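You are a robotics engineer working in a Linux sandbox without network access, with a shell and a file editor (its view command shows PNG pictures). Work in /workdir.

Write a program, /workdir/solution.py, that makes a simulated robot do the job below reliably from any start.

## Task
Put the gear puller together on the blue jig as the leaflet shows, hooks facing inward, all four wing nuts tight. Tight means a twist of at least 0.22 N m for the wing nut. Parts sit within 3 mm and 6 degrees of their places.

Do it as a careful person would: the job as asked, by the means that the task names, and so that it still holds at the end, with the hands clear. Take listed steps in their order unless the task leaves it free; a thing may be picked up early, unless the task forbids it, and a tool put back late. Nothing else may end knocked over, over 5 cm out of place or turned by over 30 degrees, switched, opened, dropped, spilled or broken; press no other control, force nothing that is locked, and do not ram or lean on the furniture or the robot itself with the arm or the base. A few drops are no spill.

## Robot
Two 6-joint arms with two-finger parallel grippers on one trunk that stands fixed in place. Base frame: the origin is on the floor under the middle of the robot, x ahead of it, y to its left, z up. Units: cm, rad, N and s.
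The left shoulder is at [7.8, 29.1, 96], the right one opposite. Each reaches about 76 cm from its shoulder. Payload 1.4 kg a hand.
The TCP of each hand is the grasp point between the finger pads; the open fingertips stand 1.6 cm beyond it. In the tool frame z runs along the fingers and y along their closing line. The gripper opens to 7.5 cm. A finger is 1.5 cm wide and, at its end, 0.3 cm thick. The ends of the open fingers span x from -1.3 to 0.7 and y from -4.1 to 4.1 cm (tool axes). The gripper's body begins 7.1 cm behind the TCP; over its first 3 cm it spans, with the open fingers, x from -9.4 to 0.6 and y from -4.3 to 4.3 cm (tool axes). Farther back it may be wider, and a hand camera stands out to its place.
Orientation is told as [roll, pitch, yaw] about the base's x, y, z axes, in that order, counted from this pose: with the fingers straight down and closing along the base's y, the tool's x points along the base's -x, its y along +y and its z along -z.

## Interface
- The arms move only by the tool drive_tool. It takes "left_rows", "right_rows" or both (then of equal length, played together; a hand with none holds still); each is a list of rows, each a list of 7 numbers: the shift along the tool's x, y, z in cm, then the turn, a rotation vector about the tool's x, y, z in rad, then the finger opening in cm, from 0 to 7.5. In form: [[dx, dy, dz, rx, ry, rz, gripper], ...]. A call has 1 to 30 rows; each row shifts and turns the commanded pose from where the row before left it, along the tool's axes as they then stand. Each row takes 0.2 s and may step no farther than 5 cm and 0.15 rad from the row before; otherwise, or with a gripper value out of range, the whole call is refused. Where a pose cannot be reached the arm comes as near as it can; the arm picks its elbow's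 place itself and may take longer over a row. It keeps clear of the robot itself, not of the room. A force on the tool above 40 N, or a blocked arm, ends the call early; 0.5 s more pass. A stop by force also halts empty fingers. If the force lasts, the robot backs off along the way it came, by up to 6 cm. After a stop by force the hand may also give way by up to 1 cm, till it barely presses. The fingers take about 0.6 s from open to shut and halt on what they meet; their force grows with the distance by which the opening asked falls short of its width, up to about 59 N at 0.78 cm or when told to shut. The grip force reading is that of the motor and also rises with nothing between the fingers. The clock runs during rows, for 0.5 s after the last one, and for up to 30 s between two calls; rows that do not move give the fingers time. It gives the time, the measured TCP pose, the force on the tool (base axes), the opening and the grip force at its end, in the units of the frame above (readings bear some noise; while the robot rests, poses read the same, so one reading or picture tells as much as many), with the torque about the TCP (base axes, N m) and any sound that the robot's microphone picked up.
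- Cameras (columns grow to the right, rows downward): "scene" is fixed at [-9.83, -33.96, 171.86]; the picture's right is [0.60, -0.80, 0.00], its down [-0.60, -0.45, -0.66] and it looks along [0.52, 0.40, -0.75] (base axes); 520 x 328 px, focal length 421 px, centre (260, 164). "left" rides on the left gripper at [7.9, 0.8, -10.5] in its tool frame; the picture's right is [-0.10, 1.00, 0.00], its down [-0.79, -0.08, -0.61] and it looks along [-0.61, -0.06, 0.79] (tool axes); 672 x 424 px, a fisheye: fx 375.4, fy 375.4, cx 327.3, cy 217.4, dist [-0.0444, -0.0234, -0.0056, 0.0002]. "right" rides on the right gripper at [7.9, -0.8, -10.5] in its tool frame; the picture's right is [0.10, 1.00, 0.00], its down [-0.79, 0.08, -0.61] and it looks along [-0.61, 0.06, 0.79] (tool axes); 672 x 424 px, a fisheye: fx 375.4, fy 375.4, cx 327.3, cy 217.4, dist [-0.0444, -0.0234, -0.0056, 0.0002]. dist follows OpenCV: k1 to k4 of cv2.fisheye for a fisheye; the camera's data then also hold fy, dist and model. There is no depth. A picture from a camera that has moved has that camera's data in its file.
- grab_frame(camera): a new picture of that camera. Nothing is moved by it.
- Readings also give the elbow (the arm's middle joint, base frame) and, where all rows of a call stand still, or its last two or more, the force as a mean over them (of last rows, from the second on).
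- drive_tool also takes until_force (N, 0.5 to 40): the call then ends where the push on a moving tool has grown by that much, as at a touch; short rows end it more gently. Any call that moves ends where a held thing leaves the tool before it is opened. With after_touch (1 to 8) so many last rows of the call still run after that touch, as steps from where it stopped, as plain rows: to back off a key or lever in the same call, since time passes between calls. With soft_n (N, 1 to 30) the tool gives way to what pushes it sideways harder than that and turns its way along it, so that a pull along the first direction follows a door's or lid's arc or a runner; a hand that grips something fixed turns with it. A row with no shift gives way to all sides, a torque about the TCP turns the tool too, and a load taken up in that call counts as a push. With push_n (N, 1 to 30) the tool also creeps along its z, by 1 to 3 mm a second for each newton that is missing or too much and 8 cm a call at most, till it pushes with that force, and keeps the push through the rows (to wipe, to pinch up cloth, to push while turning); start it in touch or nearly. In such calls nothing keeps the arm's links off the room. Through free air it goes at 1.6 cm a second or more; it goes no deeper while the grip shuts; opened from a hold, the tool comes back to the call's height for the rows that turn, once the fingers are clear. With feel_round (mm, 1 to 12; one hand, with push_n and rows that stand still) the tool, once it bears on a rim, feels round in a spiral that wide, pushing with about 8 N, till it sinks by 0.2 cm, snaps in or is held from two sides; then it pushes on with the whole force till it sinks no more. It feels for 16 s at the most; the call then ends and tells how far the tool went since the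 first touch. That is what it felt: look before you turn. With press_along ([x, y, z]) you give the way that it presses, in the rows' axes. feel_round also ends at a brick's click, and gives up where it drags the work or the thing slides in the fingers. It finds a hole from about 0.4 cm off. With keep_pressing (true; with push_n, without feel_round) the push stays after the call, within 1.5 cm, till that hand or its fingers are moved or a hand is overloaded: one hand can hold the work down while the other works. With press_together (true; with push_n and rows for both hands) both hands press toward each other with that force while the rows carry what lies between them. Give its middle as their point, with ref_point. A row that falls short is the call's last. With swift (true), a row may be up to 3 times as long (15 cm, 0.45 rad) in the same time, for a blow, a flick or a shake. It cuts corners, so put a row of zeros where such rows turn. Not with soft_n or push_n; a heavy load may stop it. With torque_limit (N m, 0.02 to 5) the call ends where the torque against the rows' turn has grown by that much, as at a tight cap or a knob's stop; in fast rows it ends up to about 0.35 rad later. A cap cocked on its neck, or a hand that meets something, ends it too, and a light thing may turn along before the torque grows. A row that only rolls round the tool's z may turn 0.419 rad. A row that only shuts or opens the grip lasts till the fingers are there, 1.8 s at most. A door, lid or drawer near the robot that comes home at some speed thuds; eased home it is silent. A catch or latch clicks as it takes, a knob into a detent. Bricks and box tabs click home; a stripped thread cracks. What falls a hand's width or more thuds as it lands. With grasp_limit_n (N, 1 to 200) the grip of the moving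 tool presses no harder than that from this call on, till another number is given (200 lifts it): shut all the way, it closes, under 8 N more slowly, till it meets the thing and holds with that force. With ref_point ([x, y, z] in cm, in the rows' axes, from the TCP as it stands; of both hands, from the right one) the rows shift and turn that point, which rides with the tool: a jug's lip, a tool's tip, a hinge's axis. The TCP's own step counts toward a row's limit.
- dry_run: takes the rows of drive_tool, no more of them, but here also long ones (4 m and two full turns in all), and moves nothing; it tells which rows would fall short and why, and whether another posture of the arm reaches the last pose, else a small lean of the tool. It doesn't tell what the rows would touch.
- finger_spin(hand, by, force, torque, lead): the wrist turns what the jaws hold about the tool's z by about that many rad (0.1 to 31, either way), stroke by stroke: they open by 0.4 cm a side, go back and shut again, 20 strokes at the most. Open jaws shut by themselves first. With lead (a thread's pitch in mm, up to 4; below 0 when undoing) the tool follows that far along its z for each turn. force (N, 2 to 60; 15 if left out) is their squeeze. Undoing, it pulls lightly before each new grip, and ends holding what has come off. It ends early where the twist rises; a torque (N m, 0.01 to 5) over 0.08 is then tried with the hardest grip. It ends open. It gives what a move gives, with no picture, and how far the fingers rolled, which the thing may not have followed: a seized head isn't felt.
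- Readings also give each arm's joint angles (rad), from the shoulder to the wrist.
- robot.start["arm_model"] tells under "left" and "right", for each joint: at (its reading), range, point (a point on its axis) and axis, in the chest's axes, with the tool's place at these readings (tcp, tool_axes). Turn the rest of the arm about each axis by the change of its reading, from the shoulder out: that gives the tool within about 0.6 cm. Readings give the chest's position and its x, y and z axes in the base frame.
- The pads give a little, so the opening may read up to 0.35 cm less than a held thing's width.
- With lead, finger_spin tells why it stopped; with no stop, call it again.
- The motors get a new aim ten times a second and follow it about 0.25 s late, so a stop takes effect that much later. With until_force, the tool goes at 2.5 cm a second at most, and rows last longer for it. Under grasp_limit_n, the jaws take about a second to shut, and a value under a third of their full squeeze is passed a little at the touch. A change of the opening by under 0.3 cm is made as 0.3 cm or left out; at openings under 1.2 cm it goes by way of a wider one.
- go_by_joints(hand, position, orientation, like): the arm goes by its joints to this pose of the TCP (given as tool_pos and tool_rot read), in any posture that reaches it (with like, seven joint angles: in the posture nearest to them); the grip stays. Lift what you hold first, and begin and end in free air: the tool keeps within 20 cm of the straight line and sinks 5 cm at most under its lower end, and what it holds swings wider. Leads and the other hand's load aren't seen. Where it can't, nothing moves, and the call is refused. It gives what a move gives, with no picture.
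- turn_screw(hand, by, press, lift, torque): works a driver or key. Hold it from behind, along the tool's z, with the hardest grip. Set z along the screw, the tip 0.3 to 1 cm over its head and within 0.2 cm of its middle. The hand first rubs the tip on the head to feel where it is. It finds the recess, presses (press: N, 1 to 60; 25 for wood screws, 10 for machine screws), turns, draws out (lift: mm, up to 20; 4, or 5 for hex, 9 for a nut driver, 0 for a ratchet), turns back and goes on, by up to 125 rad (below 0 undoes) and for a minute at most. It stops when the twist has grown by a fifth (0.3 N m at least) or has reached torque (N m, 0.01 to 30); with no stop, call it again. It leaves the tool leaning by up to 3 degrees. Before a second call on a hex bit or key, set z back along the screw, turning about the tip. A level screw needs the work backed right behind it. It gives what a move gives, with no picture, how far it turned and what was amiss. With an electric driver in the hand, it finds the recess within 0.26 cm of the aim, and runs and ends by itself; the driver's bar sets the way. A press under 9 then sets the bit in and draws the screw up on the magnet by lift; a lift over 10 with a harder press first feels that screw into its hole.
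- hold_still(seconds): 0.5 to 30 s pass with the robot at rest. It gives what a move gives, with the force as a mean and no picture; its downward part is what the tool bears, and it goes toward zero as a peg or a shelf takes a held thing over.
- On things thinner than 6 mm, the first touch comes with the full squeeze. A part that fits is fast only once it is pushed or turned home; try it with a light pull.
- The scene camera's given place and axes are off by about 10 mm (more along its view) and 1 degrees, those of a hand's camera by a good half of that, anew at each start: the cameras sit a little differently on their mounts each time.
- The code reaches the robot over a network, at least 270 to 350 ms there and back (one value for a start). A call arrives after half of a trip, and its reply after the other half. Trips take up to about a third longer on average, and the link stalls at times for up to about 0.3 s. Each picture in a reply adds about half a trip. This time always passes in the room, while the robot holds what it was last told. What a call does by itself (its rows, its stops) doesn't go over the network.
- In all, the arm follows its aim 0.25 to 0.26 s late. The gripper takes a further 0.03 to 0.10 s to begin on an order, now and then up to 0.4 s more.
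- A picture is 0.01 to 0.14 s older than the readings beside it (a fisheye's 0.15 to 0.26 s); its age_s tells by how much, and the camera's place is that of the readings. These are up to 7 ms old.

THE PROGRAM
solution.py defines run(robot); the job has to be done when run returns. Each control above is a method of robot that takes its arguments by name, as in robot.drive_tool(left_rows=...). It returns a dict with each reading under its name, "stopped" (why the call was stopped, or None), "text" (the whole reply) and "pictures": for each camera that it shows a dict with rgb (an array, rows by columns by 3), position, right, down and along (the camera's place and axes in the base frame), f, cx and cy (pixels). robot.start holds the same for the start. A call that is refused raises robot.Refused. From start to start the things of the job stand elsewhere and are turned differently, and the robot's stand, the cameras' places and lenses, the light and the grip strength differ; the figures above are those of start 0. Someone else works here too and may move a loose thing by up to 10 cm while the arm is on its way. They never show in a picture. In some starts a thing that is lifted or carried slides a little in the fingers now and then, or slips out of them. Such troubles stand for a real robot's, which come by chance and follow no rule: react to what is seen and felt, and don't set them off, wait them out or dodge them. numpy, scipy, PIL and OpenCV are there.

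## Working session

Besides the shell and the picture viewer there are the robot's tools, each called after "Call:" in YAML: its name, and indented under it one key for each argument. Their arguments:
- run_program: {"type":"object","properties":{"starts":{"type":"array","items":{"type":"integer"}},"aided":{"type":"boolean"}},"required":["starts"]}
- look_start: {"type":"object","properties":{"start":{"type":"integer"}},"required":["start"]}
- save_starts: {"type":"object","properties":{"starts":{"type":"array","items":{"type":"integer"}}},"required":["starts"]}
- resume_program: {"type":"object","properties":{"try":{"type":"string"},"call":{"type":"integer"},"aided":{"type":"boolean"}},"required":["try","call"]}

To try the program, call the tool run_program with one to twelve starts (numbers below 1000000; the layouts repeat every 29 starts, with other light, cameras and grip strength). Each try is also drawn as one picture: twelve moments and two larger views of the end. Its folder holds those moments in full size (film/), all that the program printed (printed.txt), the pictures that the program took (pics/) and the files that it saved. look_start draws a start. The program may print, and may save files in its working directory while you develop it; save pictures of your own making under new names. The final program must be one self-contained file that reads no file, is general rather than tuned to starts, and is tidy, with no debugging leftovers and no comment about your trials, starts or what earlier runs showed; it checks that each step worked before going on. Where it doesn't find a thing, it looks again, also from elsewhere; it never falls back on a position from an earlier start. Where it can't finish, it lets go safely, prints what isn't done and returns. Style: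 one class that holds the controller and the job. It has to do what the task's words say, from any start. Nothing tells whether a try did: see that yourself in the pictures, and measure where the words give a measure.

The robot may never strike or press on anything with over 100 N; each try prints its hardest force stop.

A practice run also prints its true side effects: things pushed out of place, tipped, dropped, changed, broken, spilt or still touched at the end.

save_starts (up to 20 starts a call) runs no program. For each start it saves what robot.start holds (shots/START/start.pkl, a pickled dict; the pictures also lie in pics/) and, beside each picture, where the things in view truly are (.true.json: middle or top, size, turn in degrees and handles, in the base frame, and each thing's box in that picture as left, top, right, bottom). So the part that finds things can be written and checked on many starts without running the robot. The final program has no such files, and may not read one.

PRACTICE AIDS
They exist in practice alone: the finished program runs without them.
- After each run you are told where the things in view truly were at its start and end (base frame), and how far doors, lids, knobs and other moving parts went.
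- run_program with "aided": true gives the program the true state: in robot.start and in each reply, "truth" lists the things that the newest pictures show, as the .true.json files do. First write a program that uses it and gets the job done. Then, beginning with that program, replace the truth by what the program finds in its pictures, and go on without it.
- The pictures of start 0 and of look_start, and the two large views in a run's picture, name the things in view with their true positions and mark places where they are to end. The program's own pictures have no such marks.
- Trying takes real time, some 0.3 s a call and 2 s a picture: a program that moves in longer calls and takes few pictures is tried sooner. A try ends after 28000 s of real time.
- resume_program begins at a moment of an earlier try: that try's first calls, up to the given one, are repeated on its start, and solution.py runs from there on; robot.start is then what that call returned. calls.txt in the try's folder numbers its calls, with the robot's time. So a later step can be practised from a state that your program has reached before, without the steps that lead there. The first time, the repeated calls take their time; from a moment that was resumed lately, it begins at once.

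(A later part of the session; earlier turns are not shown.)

```bash
cd /workdir; cat src/a_geom.py src/b_shapes.py
```

```text
"""Assembles the gear puller on its jig.  Lengths are in cm, angles in rad."""
from itertools import compress, product
from types import SimpleNamespace

import cv2
import numpy as np
from scipy import ndimage
from scipy.spatial import cKDTree
from scipy.spatial.transform import Rotation

X, Y, Z = np.eye(3)


class Item(SimpleNamespace):
    """A plain record."""
    __eq__, __ne__, __hash__ = object.__eq__, object.__ne__, object.__hash__


# ---------------------------------------------------------------- frames

def turn(vector):
    """Rotation matrix of a rotation vector."""
    return cv2.Rodrigues(np.asarray(vector, float))[0]


def rotvec(matrix):
    return Rotation.from_matrix(matrix).as_rotvec()


def frame(place=(0, 0, 0), axes=np.eye(3)):
    pose = np.eye(4)
    pose[:3, :3], pose[:3, 3] = axes, place
    return pose


def level(x, y, z, yaw=0.0):
    return frame((x, y, z), turn(Z * yaw))


def inverse(pose):
    return frame(-pose[:3, :3].T @ pose[:3, 3], pose[:3, :3].T)


def carry(pose, points):
    return np.asarray(points, float) @ pose[:3, :3].T + pose[:3, 3]


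def nudge(step):
    return frame(step[:3], turn(step[3:]))


def gap(start, end):
    """Shift and turn that lead from one pose to another, in the first one's axes."""
    relative = inverse(start) @ end
    return np.r_[relative[:3, 3], rotvec(relative[:3, :3])]


def heading(pose):
    return np.arctan2(pose[1, 0], pose[0, 0])


def wrap(angle, period=2 * np.pi):
    return (angle + period / 2) % period - period / 2


def unit(vectors):
    return vectors / (np.linalg.norm(vectors, axis=-1, keepdims=True) + 1e-12)


# ---------------------------------------------------------------- solids

def ring(radius, x=0.0, y=0.0, corners=28, start=0.0):
    angles = start + np.arange(corners) * 2 * np.pi / corners
    return np.c_[x + radius * np.cos(angles), y + radius * np.sin(angles)]


def hexagon(across_flats, x=0.0, y=0.0):
    """A hexagon with two of its flats facing along x."""
    return ring(across_flats / np.sqrt(3), x, y, 6, np.pi / 6)


def rounded(length, width, radius=0.0, x=0.0, y=0.0):
    """A rectangle with round corners."""
    points = []
    for k, (sx, sy) in enumerate([(1, 1), (-1, 1), (-1, -1), (1, -1)]):
        for a in (k + np.linspace(0, 1, 7 if radius else 1)) * np.pi / 2:
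            point = (x + sx * (length / 2 - radius) + radius * np.cos(a),
                     y + sy * (width / 2 - radius) + radius * np.sin(a))
            if not points or np.hypot(*np.subtract(point, points[-1])) > 1e-6:
                points.append(point)
    return np.array(points[:-1] if np.allclose(points[0], points[-1]) else points)


def prism(outline, low, high, holes=(), pose=np.eye(4), step=0.2, foot=True, top=True, taper=1.0):
    """An extruded outline: points along its edges, each with the two faces that meet there."""
    edges = []
    corners = carry(pose, np.vstack([np.c_[outline, np.full(len(outline), low)], np.c_[outline * taper, np.full(len(outline), high)]]))
    for loop, outward, scale in [(outline, 1, taper)] + [(hole, -1, 1.0) for hole in holes]:
        under = np.c_[loop, np.full(len(loop), low)]
        over = np.c_[np.multiply(loop, scale), np.full(len(loop), high)]
        along, rising = np.roll(under, -1, 0) - under, over - under
        walls = unit(np.cross(along, rising)) * np.sign(np.cross(under, along)[:, 2].sum()) * outward
        for corner, side, up, wall, before in zip(under, along, rising, walls, np.roll(walls, 1, 0)):
            edges.append((corner + up, side * scale, wall, Z, top))
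            edges.append((corner, side, wall, -Z, foot))
            edges.append((corner, up, wall, before, wall @ before < 0.75))
    rows = []
    for start, side, one, other, sharp in edges:
        length = np.linalg.norm(side)
        count = max(1, round(length / step))
        for t in (np.arange(count) + 0.5) / count:
            rows.append(np.r_[carry(pose, start + t * side), pose[:3, :3] @ side / length,
                              pose[:3, :3] @ one, pose[:3, :3] @ other, sharp, length / count])
    outline = np.multiply(outline, min(taper, 1))
    corner, far = outline.min(0), outline.max(0)
    inside = np.zeros(np.ceil((far - corner)[::-1] * 25).astype(int) + 1, np.uint8)
    cv2.fillPoly(inside, [np.round((np.asarray(loop) - corner) * 25).astype(np.int32) for loop in [outline, *holes]], 1)
    inside = cv2.erode(inside, np.ones((3, 3), np.uint8), borderValue=0)
    cells = (np.argwhere(inside[::7, ::7])[:, ::-1] * 7 / 25 + corner)[:400 if inside.size < 60000 else 0]
    faces = carry(pose, np.c_[np.tile(cells, (2, 1)), np.repeat([low, high], len(cells))])
    return Item(edges=np.array(rows), faces=faces, corners=corners, into=inverse(pose), inside=inside.astype(bool),
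                low=np.r_[corner, low + 0.03], high=np.r_[far, high - 0.03])


def thin(points, spacing):
    return points[np.unique(np.floor(points / spacing + 0.37), axis=0, return_index=True)[1]]


def solid(*prisms):
    edges = np.vstack([part.edges for part in prisms])
    balls = [(*part.corners.mean(0), np.linalg.norm(part.corners - part.corners.mean(0), axis=1).max()) for part in prisms]
    return Item(prisms=prisms, balls=np.array(balls), points=edges[:, :3], along=edges[:, 3:6], one=edges[:, 6:9], other=edges[:, 9:12],
                sharp=edges[:, 12] > 0, length=edges[:, 13], radius=np.linalg.norm(edges[:, :3], axis=1).max(),
                cloud=thin(np.vstack([edges[:, :3], *[part.faces for part in prisms]]), 0.15))


def hidden(points, eye, things):
    """Which points lie behind or inside one of the things, given as (solid, pose)."""
    covered = np.zeros(len(points), bool)
    if not len(points):
        return covered
    middle = points.mean(0)
    sight, size = unit(eye - middle), np.linalg.norm(points - middle, axis=1).max()
    for shape, pose in things:
        apart = np.linalg.norm(np.cross(carry(pose, shape.balls[:, :3]) - middle, sight), axis=1)
        back = inverse(pose)
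        for part in compress(shape.prisms, apart < shape.balls[:, 3] + size):
            into = part.into @ back
            start = carry(into, points)
            way = carry(into, eye) - start
            way[np.abs(way) < 1e-9] = 1e-9
            a, b = (part.low - start) / way, (part.high - start) / way
            enter, leave = np.maximum(np.minimum(a, b).max(1), 0), np.minimum(np.maximum(a, b).min(1), 1)
            k = np.flatnonzero((enter < leave) & ~covered)
            if len(k):
                t = enter[k, None] + (leave - enter)[k, None] * np.linspace(0.02, 0.98, 8)
                cell = np.round((start[k, None, :2] + t[..., None] * way[k, None, :2] - part.low[:2]) * 25).astype(int)
                covered[k] = part.inside[cell[..., 1], cell[..., 0]].any(1)
    return covered


# ---------------------------------------------------------------- pictures

def project(lens, points):
    """Pixels of points given in the camera's axes."""
    x, y, z = np.moveaxis(points, -1, 0)
    r = np.hypot(x, y) + 1e-9
    angle = np.minimum(np.arctan2(r, z), 1.35)
    scale = lens.f * angle * np.polyval([*lens.dist[::-1], 1], angle ** 2) / r
    return np.stack([lens.cx + scale * x, lens.cy + scale * y], -1)


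def rays(lens, pixels):
    """Unit directions, in the camera's axes, of pixels."""
    flat = (np.asarray(pixels, float) - (lens.cx, lens.cy)) / lens.f
    r = np.linalg.norm(flat, axis=-1, keepdims=True) + 1e-9
    angles = np.linspace(0, 1.35, 400)
    angle = np.interp(r, angles * np.polyval(np.r_[lens.dist[::-1], 1], angles ** 2), angles)
    return np.concatenate([flat / r * np.sin(angle), np.cos(angle)], -1)


def pixels_of(view, points):
    return project(view.lens, carry(inverse(view.pose), points))


def ground(view, pixels, height):
    """Where the rays of pixels meet a level plane."""
    way = rays(view.lens, pixels) @ view.pose[:3, :3].T
    return view.pose[:3, 3] + way * ((height - view.pose[2, 3]) / np.minimum(way[..., 2:], -1e-3))


def sample(image, pixels, mode=cv2.INTER_LINEAR):
    """Values of an image at any array of pixels; zero outside it."""
    flat = pixels.reshape(-1, 2).astype(np.float32)
    padded = np.zeros((-(-max(len(flat), 1) // 1024) * 1024, 2), np.float32)
    padded[:len(flat)] = flat
    values = cv2.remap(image, padded.reshape(-1, 1024, 2), None, mode)
    return values.reshape(-1, *image.shape[2:])[:len(flat)].reshape(pixels.shape[:-1] + image.shape[2:])


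def make_view(picture, pose):
    """A picture with its lens, its pose and the layers that edges are sought in."""
    lens = Item(f=picture['f'], cx=picture['cx'], cy=picture['cy'], dist=np.array(picture['dist']))
    rgb = cv2.GaussianBlur(picture['rgb'].astype(np.float32), (0, 0), 0.7)
    red, green, blue = np.moveaxis(rgb, -1, 0)
    grey = rgb.mean(2)
    layers = np.dstack([grey, cv2.GaussianBlur(red - blue, (0, 0), 0.6), cv2.GaussianBlur(green - (red + blue) / 2, (0, 0), 0.6)])
    usable = np.zeros(grey.shape, np.uint8)
    usable[4:-4, 4:-4] = 1
    rows, columns = np.indices(grey.shape)
    usable[np.hypot(columns - lens.cx, rows - lens.cy) > 0.93 * lens.f] = 0
    return Item(lens=lens, pose=pose, rgb=rgb, layers=layers, usable=usable)


def outline(view, shape, pose, others=()):
    """Which of a shape's edge points show in a view."""
    eye = view.pose[:3, 3]
    sight = carry(inverse(pose), eye) - shape.points
    one, other = np.sum(sight * shape.one, 1) > 0, np.sum(sight * shape.other, 1) > 0
    k = np.flatnonzero((one != other) | (one & shape.sharp))
    k = k[sample(view.usable, pixels_of(view, carry(pose, shape.points[k])), cv2.INTER_NEAREST) > 0]
    return k[~hidden(carry(pose, shape.points[k]), eye, [(shape, pose), *others])]


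def paint(mask, view, corners, value, border=0):
    """Paints the picture of a convex body, widened by a border of pixels."""
    corners = np.vstack([corners, (corners[:, None] + corners[::len(corners) // 9 + 1]).reshape(-1, 3) / 2])
    hull = cv2.convexHull(np.round(pixels_of(view, corners)).astype(np.int32))
    cv2.fillPoly(mask, [hull], value)
    cv2.polylines(mask, [hull], True, value, 2 * border + 1)


def across(view, points, along):
    """Pixels of edge points, the normals there, and how many pixels a cm of edge covers."""
    at = pixels_of(view, points)
    tangent = (pixels_of(view, points + 0.01 * along) - at) * 100
    scale = np.linalg.norm(tangent, axis=-1)
    return at, np.stack([tangent[..., 1], -tangent[..., 0]], -1) / (scale[..., None] + 1e-9), scale


def contrast(view, at, normals, offsets):
    """Edge strength, from 0 to 1, at offsets along the normals."""
    places = at[..., None, :] + normals[..., None, :] * offsets[:, None]
    ahead, behind = (sample(view.layers, places + side * normals[..., None, :]) for side in (0.8, -0.8))
    change = np.linalg.norm(ahead - behind, axis=-1)
    return change / (change + 5 + 0.05 * (ahead[..., 0] + behind[..., 0])), change


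def edge_offsets(view, points, along, reach):
    """Seeks the picture's edge across each edge point: pixels, normals, pixels per cm, offsets and strengths."""
    at, normals, scale = across(view, points, along)
    offsets = np.arange(-reach - 0.5, reach + 0.6, 0.5)
    strength, change = contrast(view, at, normals, offsets)
    peaks = (change[:, 1:-1] >= change[:, :-2]) & (change[:, 1:-1] > change[:, 2:])
    merit = peaks * strength[:, 1:-1] * np.exp(-0.5 * (offsets[1:-1] / reach) ** 2)
    k, best = np.arange(len(at)), merit.argmax(1) + 1
    before, top, after = change[k, best - 1], change[k, best], change[k, best + 1]
    found = offsets[best] + 0.25 * np.clip((before - after) / np.minimum(before - 2 * top + after, -1e-6), -1, 1)
    return at, normals, scale, found, (merit.max(1) > 0) * strength[k, best]


def settle(views, shape, pose, pivot, spread, others=(), reaches=(6, 4, 3, 2.5, 2.5)):
    """Moves a shape about a pivot frame till its edges lie on those of the pictures.

    spread tells how far the start may be off along and about the pivot's axes.  Gives the pose,
    how uncertain it is, and the share of the edges that the pictures confirm.
    """
    spread, offset, moved = np.maximum(spread, 1e-6), inverse(pivot) @ pose, pivot
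    steps = [np.eye(4)] + [nudge(step) for step in np.eye(6) * 1e-3]
    for number, reach in enumerate(reaches):
        if number % 2 == 0:
            visible = [(view, k) for view in views if len(k := outline(view, shape, moved @ offset, others)) >= 8]
        if not visible:
            return Item(pose=pose, match=0.0)
        columns = []
        for view, k in visible:
            points = np.array([carry(moved @ step @ offset, shape.points[k]) for step in steps])
            at, normals, scale, found, strength = edge_offsets(view, points[0], shape.along[k] @ (moved @ offset)[:3, :3].T, reach)
            slope = np.sum((pixels_of(view, points[1:]) - at) * normals, 2).T * 1e3 * spread
            columns.append((slope, found, strength, shape.length[k] * scale))
        slope, found, strength, span = map(np.concatenate, zip(*columns))
        prior, step = gap(pivot, moved) / spread, np.zeros(6)
        for width in (reach, 0.5 * reach, 0.3 * reach):
            weight = strength ** 2 * np.minimum(span, 6) / 4 / (1 + ((found - slope @ step) / width) ** 2) ** 2 / len(visible) ** 0.5
            normal = (slope.T * weight) @ slope + np.eye(6)
            step = np.linalg.solve(normal, (slope.T * weight) @ found - prior)
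        moved = moved @ nudge(step * spread)
    confirmed = np.clip(strength * 2.5 - 0.4, 0, 1) * np.exp(-0.5 * (found - slope @ step) ** 2)
    return Item(pose=moved @ offset, match=float(confirmed @ span / span.sum()), doubt=np.linalg.inv(normal) * np.outer(spread, spread))


def slide(view, shape, pose, reach, others=(), count=1):
    """The shifts of a shape across the line of sight, up to reach pixels, that suit the picture best."""
    k = outline(view, shape, pose, others)
    if len(k) < 8:
        return []
    k = k[np.unique(np.linspace(0, len(k) - 1, 220).astype(int))]
    points = carry(pose, shape.points[k])
    at, normals, scale = across(view, points, shape.along[k] @ pose[:3, :3].T)
    span = np.minimum(shape.length[k] * scale, 6)
    middle = points.mean(0)
    sight = middle - view.pose[:3, 3]
    sideways = unit(np.cross(sight, view.pose[:3, 1]))
    ways = np.array([sideways, unit(np.cross(sight, sideways))]) * np.linalg.norm(sight) / view.lens.f
    flow = np.stack([pixels_of(view, points + way) - at for way in ways])
    steps = np.arange(-reach, reach + 0.1, 1.5)
    grid = np.stack(np.meshgrid(steps, steps, indexing='ij'), -1)
    strength = contrast(view, at + np.einsum('abk,knc->abnc', grid, flow), normals, np.zeros(1))[0][..., 0]
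    score = strength @ span / span.sum()
    tops = np.argwhere(score == ndimage.maximum_filter(score, 5))
    tops = tops[np.argsort(-score[tuple(tops.T)])[:count]]
    return [frame(grid[a, b] @ ways) for a, b in tops]


# ---------------------------------------------------------------- the table from above

CELL = 0.4
CELLS = np.stack(np.meshgrid(np.arange(10, 95, CELL), np.arange(-95, 105, CELL), indexing='ij'), -1)


def cell_of(points):
    """The index of the cells under points."""
    index = np.round((points[..., :2] - CELLS[0, 0]) / CELL).astype(int)
    return tuple(np.moveaxis(np.clip(index, 0, np.subtract(CELLS.shape[:2], 1)), -1, 0))


def disc(radius):
    return (np.hypot(*np.ogrid[-int(radius):int(radius) + 1, -int(radius):int(radius) + 1]) <= radius).astype(np.uint8)


def gather(views, verdicts, points, prior=1e-3):
    """The mean of the views' verdicts, which are pairs of pictures of a value and its weight, at points."""
    total, count = 0, prior
    for view, verdict in zip(views, verdicts):
        value, weight = np.moveaxis(sample(verdict, pixels_of(view, points)), -1, 0)
        weight = weight / (1 + (np.linalg.norm(points - view.pose[:3, 3], axis=-1) / 45) ** 6)
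        total, count = total + weight * value, count + weight
    return (total / count).astype(np.float32)


def floor_plan(views, height, test):
    """The mean verdict of a colour test on each cell of a level plane."""
    verdicts = (np.dstack([test(view.rgb), view.usable]).astype(np.float32) for view in views)
    return gather(views, verdicts, np.dstack([CELLS, np.broadcast_to(height, CELLS.shape[:2])]))


def inside(pose, size, places=CELLS):
    """Which places lie over or under a level rectangle."""
    return np.all(np.abs((places[..., :2] - pose[:2, 3]) @ pose[:2, :2]) < np.divide(size, 2), -1)


def best_patch(verdict, size, height):
    """The level pose of the rectangle whose verdict stands out most from that around it, and by how much."""
    options, cells = [], np.moveaxis(np.mgrid[-60:61, -60:61], 0, -1) * CELL
    for yaw in np.radians(range(-24, 25, 2)):
        core, wider = (inside(level(0, 0, 0, yaw), np.add(size, more), cells) for more in (0, 4))
        kernel = core / core.sum() - 0.5 * (wider & ~core) / (wider & ~core).sum()
        score = cv2.filter2D(verdict.astype(np.float32), -1, kernel, borderType=cv2.BORDER_CONSTANT)
        top = np.unravel_index(score.argmax(), score.shape)
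        options.append((level(*CELLS[top], height, yaw), score[top] - 0.02 * abs(yaw)))
    return max(options, key=lambda option: option[1])


def tint(rgb):
    """About -0.4 on wood, 0 on steel, 0.7 on the jig's blue and below -1 on the yoke's red."""
    return np.log(rgb + 2) @ np.float32([-1.4, 1, 0.4])


def paleness(rgb):
    """Higher on the boards' light, yellow wood than on the table."""
    return np.log(rgb + 2) @ np.float32([-0.35, 1.1, -0.6])


def jig_colour(rgb):
    return np.interp(tint(rgb), (-0.2, -0.1, 0.3, 0.4), (-0.6, 0, 0, 1)) - 0.4 * (rgb.min(-1) > 170)


# ---------------------------------------------------------------- the things of the job

TABLE, BOARD, PLATE = 74.0, 74.9, 75.0
PITCH = 0.15
JIG_SIZE, BOARD_SIZE = (21.17, 28.95), (31, 24)
POCKETS = [(4.0, 6.0), (7.8, 0.12), (-4.0, 6.0), (-7.8, 0.12)]
ALONG_Y = frame(axes=turn(-X * np.pi / 2))
UPRIGHT = frame(axes=turn(X * np.pi / 2))
STANDING = np.eye(3)
FLIP = frame(axes=turn(Y * np.pi))


def bulk(part):
    """A prism that only hides things."""
    part.edges = part.edges[:0]
    return part


def jig_shape():
    """The jig, from the middle of its plate's top: y runs from the hooks' end to the yoke's."""
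    parts = [prism(rounded(*JIG_SIZE, 0.8), -0.9, 0, step=0.6)]
    for x, y in POCKETS:
        parts += [prism(ring(1.405, x, y), 0, 1.17, [hexagon(1.74, x, y)], step=0.25), bulk(prism(ring(1.2, x, y), 0, 0.55))]
    for side in (1, -1):
        parts.append(prism(rounded(3.98, 1.6, 0, 8 * side, -10), 0, 1.76, step=0.3))
        for k in (1, -1):
            parts.append(prism(ring(0.29, 8 * side + 1.4 * k, -10, 10), 1.76, 2.53))
            parts.append(prism(ring(0.41, 9.39 * side, 13.3 * k, 12), 0, 0.1, foot=False))
    parts.append(bulk(prism(rounded(8.6, 1.6, 0, 0, -12.6), -0.1, 0)))
    return solid(*parts, *[prism(rounded(1.99, 1.19, 0, 0, y), 0, 1.65, step=0.3) for y in (10, -4)])


def board_shape(strips, height):
    return solid(prism(rounded(*BOARD_SIZE), -0.9, 0, step=0.6),
                 *[prism(rounded(length, width, 0, x, y), 0, height, step=0.3) for length, width, x, y in strips])


BOARDS = {'rack': board_shape([(0.88, 22, x, 0) for x in (7.2, 11.6, -6.2)], 0.78),
          'board': board_shape([(1.7, 1.7, 4, 4.5), (1.7, 1.7, 12.8, 4.4), (1.7, 1.7, 8.4, -5.5)], 1.3)}
SLOTS = [(kind, level(x, y, 0.78)) for kind, x in (('link', 9.4), ('washer', -6.2)) for y in (8.7, 2.9, -2.9, -8.7)]


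def bolt_shape():
    return solid(prism(hexagon(1.69), 0, 0.6, step=0.15), prism(ring(0.5, corners=20), 0.6, 2.62, step=0.15),
                 prism(ring(0.5, corners=20), 2.62, 3.97, foot=False, step=0.15))


def nut_shape():
    wing = np.array([(0.95, 0.05), (2.12, 1.3), (2.15, 1.88), (1.9, 2.16), (1.52, 2.09), (0.77, 1.04)])
    return solid(prism(ring(0.94), 0, 1.0, [ring(0.53, corners=20)], step=0.15),
                 *[prism(wing * (side, 1), -0.175, 0.175, pose=UPRIGHT, step=0.15) for side in (1, -1)])


def jaw_shape():
    """A jaw from the middle of its hole: the shank runs along -y and the hook points along -x."""
    edge = [(-2.5, -12.9), (-2.56, -12.55), (-1.05, -12.45), (-0.71, -11.9), (-0.7, -3.15), (-1.3, 0.05), (-0.32, 3.47),
            (-0.08, 3.8), (0.22, 3.9), (0.63, 3.83), (0.97, 3.48), (1.29, 0.05), (1.06, -3.1), (1.05, -12.4), (0.63, -13.29),
            (-0.25, -13.59)]
    return solid(prism(np.array(edge), -0.58, 0.58, [ring(0.545)], step=0.25))


def yoke_shape():
    """The yoke from between its holes: the spindle's tip points along -y."""
    angles = np.linspace(-1.42, 1.42, 12)
    ear = np.vstack([(1.5, -1.58), np.c_[4 + 1.195 * np.cos(angles), 1.195 * np.sin(angles)], (1.5, 1.58)])
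    return solid(*[prism(ear * (side, 1), -0.55, 0.55, [ring(0.535, 4 * side)]) for side in (1, -1)],
                 prism(ring(1.695), -1.82, 1.82, pose=ALONG_Y, taper=0.875),
                 prism(ring(0.655, corners=16), -11.95, 5.25, pose=ALONG_Y, step=0.3),
                 prism(ring(0.0655, corners=16), -12.85, -11.95, pose=ALONG_Y, taper=10),
                 prism(hexagon(1.61), 5.25, 6.95, pose=ALONG_Y))


def spins(count):
    return [level(0, 0, 0, 2 * np.pi * k / count) for k in range(count)]


def pinches(centres, yaws, width):
    """Places to grip: a frame whose y is the closing line, and the width there."""
    return [Item(pose=level(*centre, np.radians(yaw)), width=width, cost=cost) for *centre, cost in centres for yaw in yaws]


# Of each kind of part: its shape, the turns that leave it alike, its mass in kg, its centre of mass, where it is
# gripped, and how far it is lowered from the first touch to its seat.
KINDS = {
    'bolt': Item(shape=bolt_shape(), count=4, rests=[STANDING, turn(Y * 1.69)], sway=0.1, alike=spins(6), mass=0.033, middle=(0, 0, 1.6), depths=(0.6, 1.0),
                 pinches=pinches([(0, 0, 2.5, 0), (0, 0, 3.2, 0.5)], range(0, 360, 15), 1.0)),
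    'link': Item(shape=solid(prism(rounded(9.4, 2.4, 1.2), 0, 0.5, [ring(0.53, 3.5), ring(0.53, -3.5)])),
                 count=4, rests=[STANDING], sway=0.08, alike=spins(2), mass=0.08, middle=(0, 0, 0.25), depths=(1.1, 1.35),
                 pinches=pinches([(0, 0, 0.25, 0), (0.7, 0, 0.25, 0.6), (-0.7, 0, 0.25, 0.6)], (0, 180), 2.4)),
    'washer': Item(shape=solid(prism(ring(1.1), 0, 0.22, [ring(0.56)], step=0.15)),
                   count=4, rests=[STANDING], sway=0.1, alike=spins(24), mass=0.005, middle=(0, 0, 0.1), depths=(1.0,),
                   pinches=pinches([(0, 0, 0.11, 0)], range(0, 360, 15), 2.2)),
    'nut': Item(shape=nut_shape(), count=4, rests=[STANDING, turn(X * 2.13)], sway=0.2, alike=spins(2), mass=0.03, middle=(0, 0, 0.75), depths=(1.1, 1.3),
                pinches=pinches([(0, 0, 0.65, 0)], (0, 180), 1.88) + pinches([(0, 0, 0.65, 0.5)], (20, 160, 200, 340), 1.88)
                + pinches([(0, 0, 0.65, 1.5)], (40, 140, 220, 320), 1.88) + pinches([(0, 0, 1.6, 2.5)], (90, 270), 4.28)),
    'jaw': Item(shape=jaw_shape(), count=2, rests=[STANDING, FLIP[:3, :3]], sway=0.1, alike=spins(1), mass=0.28, middle=(0, -4.8, 0), depths=(1.1, 1.3),
                pinches=pinches([(0.17, y, 0, 0.4 * abs(y + 4.6)) for y in (-4.6, -3.7, -5.6, -6.6, -7.6)], (90, 270), 1.75)),
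    'yoke': Item(shape=yoke_shape(), count=1, rests=[STANDING], sway=0.3, alike=[np.eye(4), FLIP], mass=0.5, middle=(0, -1.2, 0), depths=(0.6, 1.0, 1.3),
                 pinches=pinches([(0, -3.5, 0, 0), (0, -4.5, 0, 1.5), (0, 3.3, 0, 3)], (90, 270), 1.31)),
}


def seats():
    """The leaflet's steps in order: what goes where on the jig, and how far above that it first touches."""
    steps = [('bolt', level(x, y, 0.56), 0.61) for x, y in POCKETS]
    middles = [(np.add(inner, outer) / 2, np.arctan2(*np.subtract(outer, inner)[::-1])) for inner, outer in (POCKETS[:2], POCKETS[2:])]
    steps += [('link', level(*middle, 1.19, yaw), 3.35) for middle, yaw in middles]
    steps += [('yoke', level(0, POCKETS[0][1], 2.3), 2.8)]
    steps += [('jaw', level(*POCKETS[1], 2.31), 2.8), ('jaw', level(*POCKETS[3], 2.31) @ FLIP, 2.8)]
    steps += [('link', level(*middle, 2.9, yaw), 1.65) for middle, yaw in middles]
    steps += [('washer', level(x, y, 3.4), 1.15) for x, y in POCKETS]
    steps += [('nut', level(x, y, 3.62), 0.92) for x, y in POCKETS]
    return [Item(kind=kind, pose=pose, drop=drop, part=None) for kind, pose, drop in steps]


# ---------------------------------------------------------------- the hand

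TIP, FRONT = 1.55, 0.58
FINGER = np.array([(-6.4, -10.5, 2.55), (-4.5, -9.7, 2.15), (-3.0, -5.0, 1.65), (-1.0, -2.45, 0.98), (TIP, -0.48, 0.33)])  # z, back, thickness
LENS = np.array([7.9, 0, -10.5])


def hand_gap(points, width, opening):
    """How far points, in the tool's axes, lie from the hand while its fingers move between two openings."""
    x, y, z = points[:, 0], np.abs(points[:, 1]), points[:, 2]
    back, thick = np.interp(z, FINGER[:, 0], FINGER[:, 1]), np.interp(z, FINGER[:, 0], FINGER[:, 2])
    slant = np.where((z < -3) & (z > -4.5), 0.3, 0.7)
    fingers = np.max([x - FRONT, (back - x) * slant, width / 2 - y, (y - opening / 2 - thick) * 0.95, z - TIP, -7 - z], 0)
    body = np.max([x - 1.0, -10.6 - x, y - max(5.2, opening / 2 + 2.6), z + 6.3, -11 - z], 0)
    return np.min([fingers, body, np.linalg.norm(points - LENS, axis=1) - 2.3], 0)


def finger_corners(opening, side):
    """The four corners of each cross-section of a finger."""
    return np.array([[(x, side * (opening / 2 + y), z) for x in (FRONT, back) for y in (0, thick)] for z, back, thick in FINGER])


def hand_balls(opening):
    """Points on the hand and wrist, each with the radius of what surrounds it."""
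    fingers = np.vstack([finger_corners(opening, side).reshape(-1, 3) for side in (1, -1)])
    body = list(product((1.0, -4.8, -10.6), (-5.2, 0, 5.2), (-6.3, -10.5)))
    return np.vstack([np.c_[fingers, np.zeros(len(fingers))], np.c_[body, np.zeros(len(body))],
                      (*LENS, 2.3), (4, 0, -12, 1.5), *[(-4.4, 0, z, 4.5) for z in (-13, -17, -21)]])


FINGER_SHAPE = solid(
    prism(np.vstack([FINGER[:, [2, 0]] + (0.04, 0.03), (-0.04, TIP + 0.03), (-0.04, -6.4)]), -0.5, FRONT + 0.04,
          pose=frame(axes=np.array([Y, Z, X]).T)),
    prism(np.vstack([FINGER[:, [1, 0]], (FRONT, TIP), (FRONT, -6.4)]), -0.35, 0.06, pose=UPRIGHT))


def likeness(kind, pose, other):
    """By how far two poses of a part differ, but for turns that leave it alike."""
    points = KINDS[kind].shape.cloud[::25]
    return min(np.linalg.norm(carry(pose @ alike, points) - carry(other, points), axis=1).max() for alike in KINDS[kind].alike)
```

```bash
cd /workdir; cat src/c_arm.py src/d_ctl.py src/e_cal.py
```

```text
# ---------------------------------------------------------------- the arms

DOWN = np.diag([-1.0, 1.0, -1.0])
JOINTS = [0, 1, 3, 4, 5, 6]
HOME = np.array([0, 0, 1, 1, 1, 0]) * np.pi / 2
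PARKED = np.array([-0.8, 0.0, 1.7, 1.25, 1.57, 0])
STRAIGHT = 0.24                                         # the elbow's reading with the arm stretched
FRICTION = np.array([8, 30, 20, 21, 22, 17]) * 1e-3     # by how much a link trails its aim
PLAY = np.array([2.7, 1.6, 0.6, 1.4, 2.7, 1.2]) * 1e-3  # by how much a link trails its motor
SCATTER = np.array([2.5, 5, 7, 4, 3.5, 3]) * 1e-3       # how uncertain a joint's small step is
STIFFNESS = np.array([80, 80, 80, 10, 10, 10.0])        # N m per rad
DOUBT = np.r_[[0.04] * 6, [0.5] * 3, [0.01] * 3, [0.2] * 3, [0.01] * 3]   # joint zeros, camera mount, arm's foot


def picture_pose(picture):
    u, _, v = np.linalg.svd(np.array([picture['right'], picture['down'], picture['along']]).T)
    return frame(picture['position'], u @ v)


def tool_frame(place, angles):
    return frame(place, Rotation.from_euler('xyz', angles).as_matrix() @ DOWN)


def adjoint(pose):
    """Carries a small shift and turn from a frame's own axes into those that it is given in."""
    axes = pose[:3, :3]
    return np.block([[axes, np.cross(pose[:3, 3], axes.T).T], [np.zeros((3, 3)), axes]])


def make_arm(name, start):
    """An arm's links as they stand with the upper arm up and the fingers down."""
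    model = start['arm_model'][name]
    chest = np.round(start['chest position'], 1)
    pose, points, axes = np.eye(4), [], []
    for joint, home in zip(JOINTS, HOME):
        point, axis = np.array(model['point'][joint]) + chest, unit(np.array(model['axis'][joint]))
        points.append(carry(pose, point))
        axes.append(pose[:3, :3] @ axis)
        pose = pose @ frame(point) @ frame(axes=turn(axis * (home - model['at'][joint]))) @ frame(-point)
    points, tcp = np.array(points), carry(pose, np.array(model['tcp']) + chest)
    wrist = np.array([points[3, 0], points[0, 1], points[4, 2]])
    steps = np.diff([points[0], points[1], points[2], points[3], wrist, tcp], axis=0) * (1, 0, 1)
    tool = tool_frame(start[name + '_tool_pos'], start[name + '_tool_rot'])
    return Item(name=name, foot=points[0], steps=steps, signs=np.round(np.sum(axes * np.array([Z, Y, Y, Y, X, Z]), 1)),
                limits=np.array(model['range'])[JOINTS], mount=inverse(tool) @ picture_pose(start['pictures'][name]),
                error=np.zeros(18), aim=None, grip=7.5, sag=np.array([0, -4, -5, 0, 0, 0]) * 1e-3, friction=FRICTION.copy(), held=None,
                white=None)


def forward(arm, joints, true=True):
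    """The tool's pose at joint readings, truly or as the robot reckons it; with the joints' places and axes."""
    pose = frame(arm.foot) @ nudge(arm.error[12:] * true)
    angles = (joints + arm.error[:6] * true - HOME) * arm.signs
    points, axes = [], []
    for axis, angle, sign, step in zip((Z, Y, Y, Y, X, Z), angles, arm.signs, [*arm.steps[:4], np.zeros(3), arm.steps[4]]):
        points.append(pose[:3, 3])
        axes.append(pose[:3, :3] @ axis * sign)
        spin = turn(axis * angle)
        pose = pose @ frame(spin @ step, spin)
    return pose @ frame(axes=DOWN), np.array(points), np.array(axes)


def tool_at(arm, joints):
    return forward(arm, joints)[0]


def jacobian(arm, joints, point=None):
    """How a point on the tool moves and the tool turns with each joint, in the base's axes."""
    pose, points, axes = forward(arm, joints)
    return np.vstack([np.cross(axes, (pose[:3, 3] if point is None else point) - points).T, axes.T])


def solve(arm, pose, margin=0.07):
    """The joint readings that put the tool truly at a pose, or None where it is out of reach."""
    local = inverse(frame(arm.foot) @ nudge(arm.error[12:])) @ pose @ frame(axes=DOWN)
    wrist = carry(local, -arm.steps[4])
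    yaw = np.arctan2(wrist[1], wrist[0])
    hand = turn(-Z * yaw) @ local[:3, :3]
    pitch, lean, roll = np.arctan2(hand[0, 2], hand[2, 2]), -np.arcsin(np.clip(hand[1, 2], -1, 1)), np.arctan2(hand[1, 0], hand[1, 1])
    reach = np.array([np.hypot(*wrist[:2]), 0, wrist[2]]) - turn(Y * pitch) @ arm.steps[3] - arm.steps[0]
    upper, lower, far = np.linalg.norm([arm.steps[1], arm.steps[2], reach], axis=1)
    bend = (far ** 2 - upper ** 2 - lower ** 2) / (2 * upper * lower)
    if abs(bend) >= 1:
        return None
    bend = np.arccos(bend)
    slopes = [np.arctan2(v[0], v[2]) for v in (arm.steps[1], arm.steps[2], reach)]
    shoulder = slopes[2] - np.arctan2(lower * np.sin(bend), upper + lower * np.cos(bend)) - slopes[0]
    elbow = bend - slopes[1] + slopes[0]
    joints = np.array([yaw, shoulder, elbow, pitch - shoulder - elbow, lean, roll]) * arm.signs + HOME - arm.error[:6]
    inside = np.all(joints > arm.limits[:, 0] + margin) and np.all(joints < arm.limits[:, 1] - margin)
    return joints if inside and bend > 0.14 + margin else None


def hand_pose(place, yaw, tilt=0.0, lean=0.0):
    """A tool pose: tilt swings the fingers forward about their closing line, lean swings them to the left."""
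    return frame(place, turn(Z * yaw) @ turn(X * lean) @ turn(-Y * tilt) @ DOWN)


class Failed(Exception):
    """A step of the job can't be done."""


class Assembler:
    """The controller and the job."""

    def __init__(self, robot):
        self.robot, self.now = robot, robot.start
        self.arms = [make_arm(name, robot.start) for name in ('left', 'right')]
        self.jig = Item(kind='jig', shape=jig_shape(), pose=None)
        self.seats = seats()
        self.fixtures, self.parts, self.sightings, self.active = [self.jig], [], [], None
        self.boxes = [(level(50, 0, TABLE - 10), np.array([200, 200, 10])), (level(0, 0, 82), np.array([18, 47, 7]))]

    # ------------------------------------------------------------ moving

    def joints(self, arm):
        """The joint readings, made finer with the reading of the tool's place."""
        coarse = np.array(self.now[arm.name + '_joint angles'])[JOINTS]
        slope = jacobian(arm, coarse)[:3]
        off = self.now[arm.name + '_tool_pos'] - forward(arm, coarse, False)[0][:3, 3]
        return coarse + slope.T @ np.linalg.solve(slope @ slope.T + 1200 * np.eye(3), off)

    def stance(self, arm):
        """The joint readings less the play in the gears."""
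        joints = self.joints(arm)
        return joints - PLAY * np.clip((arm.aim - joints) / (0.8 * FRICTION - 1.6 * PLAY), -1, 1)

    def tool(self, arm):
        return tool_at(arm, self.stance(arm))

    def opening(self, arm):
        return self.now[arm.name + '_opening']

    def anchor(self, arm):
        """Makes the commanded pose known by commanding the present one."""
        joints = np.array(self.now[arm.name + '_joint angles'])[JOINTS]
        pose = forward(arm, joints, False)[0]
        angles = Rotation.from_matrix(pose[:3, :3] @ DOWN).as_euler('xyz')
        try:
            self.now = self.robot.go_by_joints(hand=arm.name, position=pose[:3, 3].tolist(), orientation=angles.tolist(),
                                               like=np.insert(joints, 2, 0).tolist())
        except self.robot.Refused:
            pass
        arm.aim = joints

    def rows(self, arm, aims, grips, pace):
        """Rows that lead through joint aims, split where a step is too long, and the aim after each."""
        rows, passed = [], []
        aim, pose = arm.aim, forward(arm, arm.aim, False)[0]
        for goal, grip in zip(aims, grips):
            count = 1
            while True:
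                stops = [aim + (goal - aim) * k / count for k in range(1, count + 1)]
                poses = [pose] + [forward(arm, stop, False)[0] for stop in stops]
                steps = np.array([gap(a, b) for a, b in zip(poses, poses[1:])])
                size = max(np.linalg.norm(steps[:, :3], axis=1).max() / pace, np.linalg.norm(steps[:, 3:], axis=1).max() / 0.147)
                if size <= 1:
                    break
                count = max(count + 1, int(count * size))
            rows += [[*step.tolist(), float(grip)] for step in steps]
            passed += stops
            aim, pose = goal, poses[-1]
        return rows, passed

    def drive(self, arm, aims, grips=None, pace=4.9, **options):
        """Plays joint aims, a row or more for each.  Returns False where the robot stopped short."""
        aims = np.clip(aims, arm.limits[:, 0] + 0.01, arm.limits[:, 1] - 0.01)
        rows, passed = self.rows(arm, aims, np.broadcast_to(arm.grip if grips is None else grips, len(aims)), pace)
        for first in range(0, len(rows), 30):
            self.now = self.robot.drive_tool(**{arm.name + '_rows': rows[first:first + 30]}, **options)
            arm.aim, arm.grip = passed[first:first + 30][-1], rows[first:first + 30][-1][6]
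            if self.now['stopped'] or any('out of reach' in key for key in self.now):
                self.anchor(arm)
                return False
        return True

    def slack(self, arm, joints):
        """The aim that leaves the joints where they are, in the middle of their friction."""
        if arm.held is None:
            return joints + arm.sag
        middle = carry(tool_at(arm, joints) @ arm.held.grip, KINDS[arm.held.kind].middle)
        return joints + arm.sag + jacobian(arm, joints, middle)[2] * 0.0981 * KINDS[arm.held.kind].mass / STIFFNESS

    def friction(self, arm, joints):
        """By how much each joint trails its aim: the shoulder the more, the farther the arm reaches."""
        tool, points, _ = forward(arm, joints)
        return arm.friction + np.eye(6)[1] * 5e-4 * (np.hypot(*((points[3] + tool[:3, 3]) / 2 - points[1])[:2]) - 40)

    def go(self, arm, stops, rest=1, learn=True, **options):
        """Pulls the joints through stances against their friction, and learns how far they trail."""
        stops, start = np.array(stops), self.stance(arm)
        ways = np.clip(np.diff(stops, axis=0, prepend=[start]) / 0.0015, -1, 1)
        aims = [self.slack(arm, stop) + self.friction(arm, stop) * way for stop, way in zip(stops, ways)]
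        done = self.drive(arm, aims + aims[-1:] * rest, **options)
        stance = self.stance(arm)
        if done and learn and np.abs(stops[-1] - stance).max() < 0.025:
            moved = (np.abs(ways[-1]) > 0.99) & ((stance - start) * ways[-1] > 0.004)
            miss = np.clip(stops[-1] - stance, -0.012, 0.012) * moved
            arm.sag += (0, 0.2, 0.2, 0.15, 0.1, 0.05) * miss
            arm.friction += 0.08 * miss * ways[-1]
        return done

    def line(self, arm, goal, pace=1.5, **options):
        """Moves the tool straight to a pose."""
        start = self.tool(arm)
        way = gap(start, goal)
        count = int(max(np.linalg.norm(way[:3]) / pace, np.linalg.norm(way[3:]) / 0.1)) + 1
        stops = [solve(arm, start @ nudge(way * (k + 1) / count), 0.02) for k in range(count)]
        if stops[-1] is None:
            raise Failed('a pose is out of reach')
        return self.go(arm, [stop for stop in stops if stop is not None], **options)

    def reach(self, arm, goal, point=(0, 0, 1), within=(0.1, 0.1, 0.15, 0.03, 0.03, 0.03), tries=5):
        """Closes in on a tool pose with the fewest, finest joints.  point is what has to be exact."""
        for attempt in range(tries + 1):
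            stance = self.stance(arm)
            tool = tool_at(arm, stance)
            miss = np.r_[carry(goal, point) - carry(tool, point), rotvec(goal[:3, :3] @ tool[:3, :3].T)] / within
            if np.abs(miss).max() < 1 or attempt == tries:
                return np.abs(miss).max()
            slope = jacobian(arm, stance, carry(tool, point)) / np.array(within)[:, None]
            noise = np.sum((slope * SCATTER) ** 2, 0)
            options = []
            for used in np.array(list(product((0, 1), repeat=6)))[1:]:
                step = np.linalg.solve((slope * used).T @ (slope * used) + 30 * np.eye(6), (slope * used).T @ miss)
                options.append((np.sum((slope @ step - miss) ** 2) + noise @ used, step))
            self.go(arm, [stance + min(options, key=lambda option: option[0])[1]])

    def set_grip(self, arm, opening, force=200):
        self.drive(arm, [self.slack(arm, self.stance(arm))] * 3, [arm.grip, opening, opening], grasp_limit_n=force)

    # ------------------------------------------------------------ keeping clear

    def surroundings(self, without=()):
        """The points of all things that stand about."""
        held = [arm.held for arm in self.arms]
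        return np.vstack([np.zeros(3)] + [carry(thing.pose, thing.shape.cloud) for thing in self.fixtures + self.parts
                                          if thing.pose is not None and thing not in without and thing not in held])

    def box_gap(self, balls):
        gaps = []
        for pose, half in self.boxes:
            over = np.abs(carry(inverse(pose), balls[:, :3])) - half
            gaps.append((np.linalg.norm(np.maximum(over, 0), axis=1) + np.minimum(over.max(1), 0) - balls[:, 3]).min())
        return np.array(gaps)

    def clearance(self, tool, cloud, width, opening):
        """How far the hand is from the big surfaces, and from the points of the small things."""
        balls = hand_balls(opening)
        balls[:, :3] = carry(tool, balls[:, :3])
        near = cloud[(cloud[:, 2] > np.min(balls[:, 2] - balls[:, 3]) - 3) & (np.abs(cloud[:, :2] - tool[:2, 3]).max(1) < 17)]
        return self.box_gap(balls).min(), hand_gap(carry(inverse(tool), near), width, opening).min(initial=3)

    def headroom(self, arm, joints, cloud, tree, opening):
        """How far the hand and its load are from everything else."""
        tool = tool_at(arm, joints)
        room = min(self.clearance(tool, cloud, min(opening, arm.grip), max(opening, self.opening(arm))))
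        if arm.held is not None:
            load = carry(tool @ arm.held.grip, thin(arm.held.shape.cloud, 1.0))
            room = min(room, tree.query(load, distance_upper_bound=3)[0].min(), self.box_gap(np.c_[load, 0 * load[:, 0]]).min())
        return room

    def travel(self, arm, goal, opening=None, rest=1):
        """Goes to joints by the simplest way that keeps clear of everything."""
        if goal is None:
            raise Failed('a pose is out of reach')
        if self.active is not arm:
            self.park(self.active)
            self.active = arm
        opening = arm.grip if opening is None else opening
        start, cloud = self.stance(arm), self.surroundings()
        tree, up = cKDTree(cloud), np.array([0, -0.12, 0, 0, 0, 0])
        ends = [min(self.headroom(arm, joints, cloud, tree, opening) - 0.1, 2.5) for joints in (start, goal)]
        tucked = [np.array([joints[0], 0.25, 1.6, 1.15, 1.57, joints[5]]) for joints in (start, goal)]
        best = None
        for via in ([], [start + up], [goal + up], [start + up, goal + up], [start + up, tucked[0], goal + up],
                    [start + up, tucked[1], goal + up], [start + up, *tucked, goal + up], [*tucked]):
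            stops, path = [start, *via, goal], []
            for a, b in zip(stops, stops[1:]):
                count = int(np.abs(b - a) @ (50, 50, 30, 20, 20, 12) / 3) + 1
                path += [a + (b - a) * (k + 1) / count for k in range(count)]
            run = np.cumsum(np.linalg.norm(np.diff([tool_at(arm, q)[:3, 3] for q in [start, *path]], axis=0), axis=1))
            wanted = np.minimum(np.minimum(ends[0] + 0.25 * run, ends[1] + 0.25 * (run[-1] - run)), 2.5)
            lack = max(need - self.headroom(arm, q, cloud, tree, opening) for q, need in zip(path, wanted))
            if best is None or lack < best[0] - 0.2:
                best = lack, stops[1:]
            if lack <= 0:
                break
        stops = []
        for before, stop in zip([start, *best[1]], best[1]):
            stops += [before + (stop - before) * 0.03, stop - (stop - before) * 0.08, stop]
        return self.go(arm, stops, rest, grips=opening)

    def park(self, arm):
        if arm is not None:
            self.travel(arm, PARKED)
            self.active = None

    # ------------------------------------------------------------ seeing

    def camera(self, arm, joints):
        return tool_at(arm, joints) @ arm.mount @ nudge(arm.error[6:12])

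    def look(self, arm):
        picture = self.robot.grab_frame(camera=arm.name)['pictures'][arm.name]
        return self.view_of(arm, picture, self.stance(arm), self.opening(arm))

    def view_of(self, arm, picture, joints, opening):
        """A hand camera's picture, with the hand and its load masked out."""
        view = make_view(picture, self.camera(arm, joints))
        view.arm, view.joints, view.opening, view.tool = arm, joints, opening, tool_at(arm, joints)
        view.fingers = [(FINGER_SHAPE, view.tool @ frame(Y * side * opening / 2, np.diag([1, side, 1]))) for side in (1, -1)]
        view.whole = view.usable.copy()
        blocks = [np.array(list(product((0.6, -4), (-5.6, 5.6), (-6.5, -9))))]
        for side in (1, -1):
            corners = finger_corners(opening, side)
            blocks += [corners[k:k + 2].reshape(-1, 3) for k in range(len(corners) - 1)]
        for block in blocks:
            paint(view.usable, view, carry(view.tool, block), 0, 3)
        if arm.white is None:
            black = np.median(view.rgb[cv2.erode(view.whole - view.usable, disc(14)) > 0], axis=0) + 2
            arm.white = black.mean() / black
        view.rgb *= arm.white
        return view

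    # ------------------------------------------------------------ calibrating

    def calibrate(self, move_jig):
        """Fits the joints' zeros, the cameras' mounts and the arms' feet to all sightings of the jig."""
        scale = np.r_[DOUBT, DOUBT, np.array([5, 5, 0.5]) * (1 if move_jig else 1e-6)]
        for _ in range(3):
            normal, pull = np.eye(39), -np.r_[self.arms[0].error, self.arms[1].error, 0, 0, 0] / scale
            for sighting in self.sightings:
                arm = sighting.arm
                first = 18 * (arm is self.arms[1])
                mount = arm.mount @ nudge(arm.error[6:12])
                slope = np.zeros((6, 39))
                if sighting.joints is None:
                    miss = gap(np.eye(4), sighting.camera @ inverse(mount))
                else:
                    tool = tool_at(arm, sighting.joints)
                    miss = gap(tool, self.jig.pose @ sighting.camera @ inverse(mount))
                    slope[:, first:first + 6] = np.kron(np.eye(2), tool[:3, :3].T) @ jacobian(arm, sighting.joints)
                    slope[:, first + 12:first + 18] = adjoint(inverse(tool) @ frame(arm.foot))
                    slope[:, 36:] = -adjoint(inverse(tool) @ self.jig.pose)[:, [0, 1, 5]]
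                slope[:, first + 6:first + 12] = adjoint(mount)
                slope *= scale
                weight = np.linalg.inv(sighting.doubt)
                weight /= 1 + miss @ weight @ miss / 40
                normal += slope.T @ weight @ slope
                pull += slope.T @ weight @ miss
            step = np.linalg.solve(normal, pull) * scale
            self.arms[0].error += step[:18]
            self.arms[1].error += step[18:36]
            self.jig.pose = self.jig.pose @ level(step[36], step[37], 0, step[38])

    def jig_fit(self, view, doubt):
        """Where the jig appears in a view, when its pose is uncertain by about doubt cm; None if it isn't seen."""
        shape, others = self.jig.shape, self.others(view, self.jig)
        starts = [self.jig.pose] if len(outline(view, shape, self.jig.pose, others)) >= 150 else []
        if doubt > 1:
            starts.append(best_patch(floor_plan([view], PLATE, jig_colour), JIG_SIZE, PLATE)[0])
        rough, fits = doubt > 0.35, []
        for start in starts:
            for shift in slide(view, shape, start, min(24 * doubt, 40), others, 3) if rough else [np.eye(4)]:
                fits.append(settle([view], shape, shift @ start, shift @ view.tool, np.repeat([1, 0.05], 3) * min(doubt, 1),
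                                   others, (10, 8, 6, 4, 3, 2.5, 2.5) if rough else (6, 4, 3, 2.5, 2.5)))
        best = max(fits, key=lambda fit: fit.match, default=None)
        return best if best and best.match > 0.55 else None

    def sight_jig(self, view, doubt, move_jig=False):
        """Uses a view of the jig to calibrate."""
        fit = self.jig_fit(view, doubt)
        if fit:
            self.sightings.append(Item(arm=view.arm, joints=view.joints, camera=inverse(fit.pose) @ view.pose,
                                       doubt=fit.doubt + np.diag(np.repeat([0.06, 0.002], 3) ** 2)))
            self.calibrate(move_jig)
        return fit

    def sharpen(self, views):
        """Calibrates with whatever these views show of the jig, and brings their poses up to date."""
        for view in views:
            view.pose, view.tool = self.camera(view.arm, view.joints), tool_at(view.arm, view.joints)
            if not any(sighting.joints is view.joints for sighting in self.sightings):
                self.sight_jig(view, 0.3, True)
        for view in views:
            view.pose, view.tool = self.camera(view.arm, view.joints), tool_at(view.arm, view.joints)

    def others(self, view, thing):
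        """The shapes and poses of what may hide a thing in a view."""
        return [(other.shape, view.tool @ other.grip if other is view.arm.held else other.pose)
                for other in self.fixtures + self.parts if other is not thing and other.pose is not None]

    def viewpoints(self, arm, target, distances, yaws, tilts):
        """Joints from which the camera looks at a point, in clear air."""
        cloud, radial = self.surroundings(), np.arctan2(*(target - arm.foot)[1::-1])
        for distance, yaw, tilt in product(distances, yaws, tilts):
            pose = hand_pose((0, 0, 0), radial + yaw, tilt)
            pose[:3, 3] = target - pose[:3, :3] @ (LENS + distance * np.array([-0.33, 0, 0.944]))
            joints = solve(arm, pose, 0.12)
            if joints is not None and pose[2, 3] > 84 and min(self.clearance(pose, cloud, 0, 7.5)) > 2.5:
                yield joints

    def find_jig(self):
        """Looks over the table from above with every camera till the blue plate shows."""
        for arm in self.arms:
            self.anchor(arm)
            self.active = arm
            self.park(arm)
        views = []
        for yaws in ((0.75, 0.25), (1.0, 0.5, 0, -0.4)):
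            for arm, yaw in product(self.arms, yaws):
                self.travel(arm, np.array([yaw, -0.13, 1.7, 1.27, 1.57, 0]), 7.5)
                views.append(self.look(arm))
            self.jig.pose, share = best_patch(floor_plan(views, PLATE, jig_colour), JIG_SIZE, PLATE)
            if share > 0.5:
                return views
        raise Failed('the jig was not found')

    def learn_arm(self, arm, count=8):
        """Looks at the jig from stances as unlike each other as can be."""
        options = [joints for spot in ((0, 0, 0), (-6, 5, 0), (5, 3, 0), (-5, -6, 0), (4, -6, 0))
                   for joints in self.viewpoints(arm, carry(self.jig.pose, spot), (22, 30), np.linspace(-1.5, 1.5, 7), (-0.3, 0, 0.3, 0.6))]
        for joints in list(options[::3]):
            options += [joints + (0, 0, 0, 0, lean, 0) - (lean * 0.45 * arm.signs[0] * arm.signs[4], 0.04, 0, 0, 0, 0) for lean in (-0.3, 0.3)]
        cloud = self.surroundings()
        options = np.array([joints for joints in options if min(self.clearance(tool_at(arm, joints), cloud, 0, 7.5)) > 2.5])
        chosen = [options[np.abs(options - options.mean(0)).sum(1).argmin()]]
        while len(chosen) < count:
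            apart = np.linalg.norm((options[:, None] - chosen) * (1.5, 1, 1, 1, 2, 0.7), axis=2).min(1)
            chosen.append(options[apart.argmax()])
        seen = 0
        while chosen:
            here = self.joints(arm) if seen else chosen[0]
            self.travel(arm, chosen.pop(np.abs(np.array(chosen) - here).max(1).argmin()), 7.5)
            seen += bool(self.sight_jig(self.look(arm), (3, 2, 1.5, 1)[min(seen, 3)], True))
        if seen < count / 2:
            raise Failed('the jig is not where it seemed to be')
```

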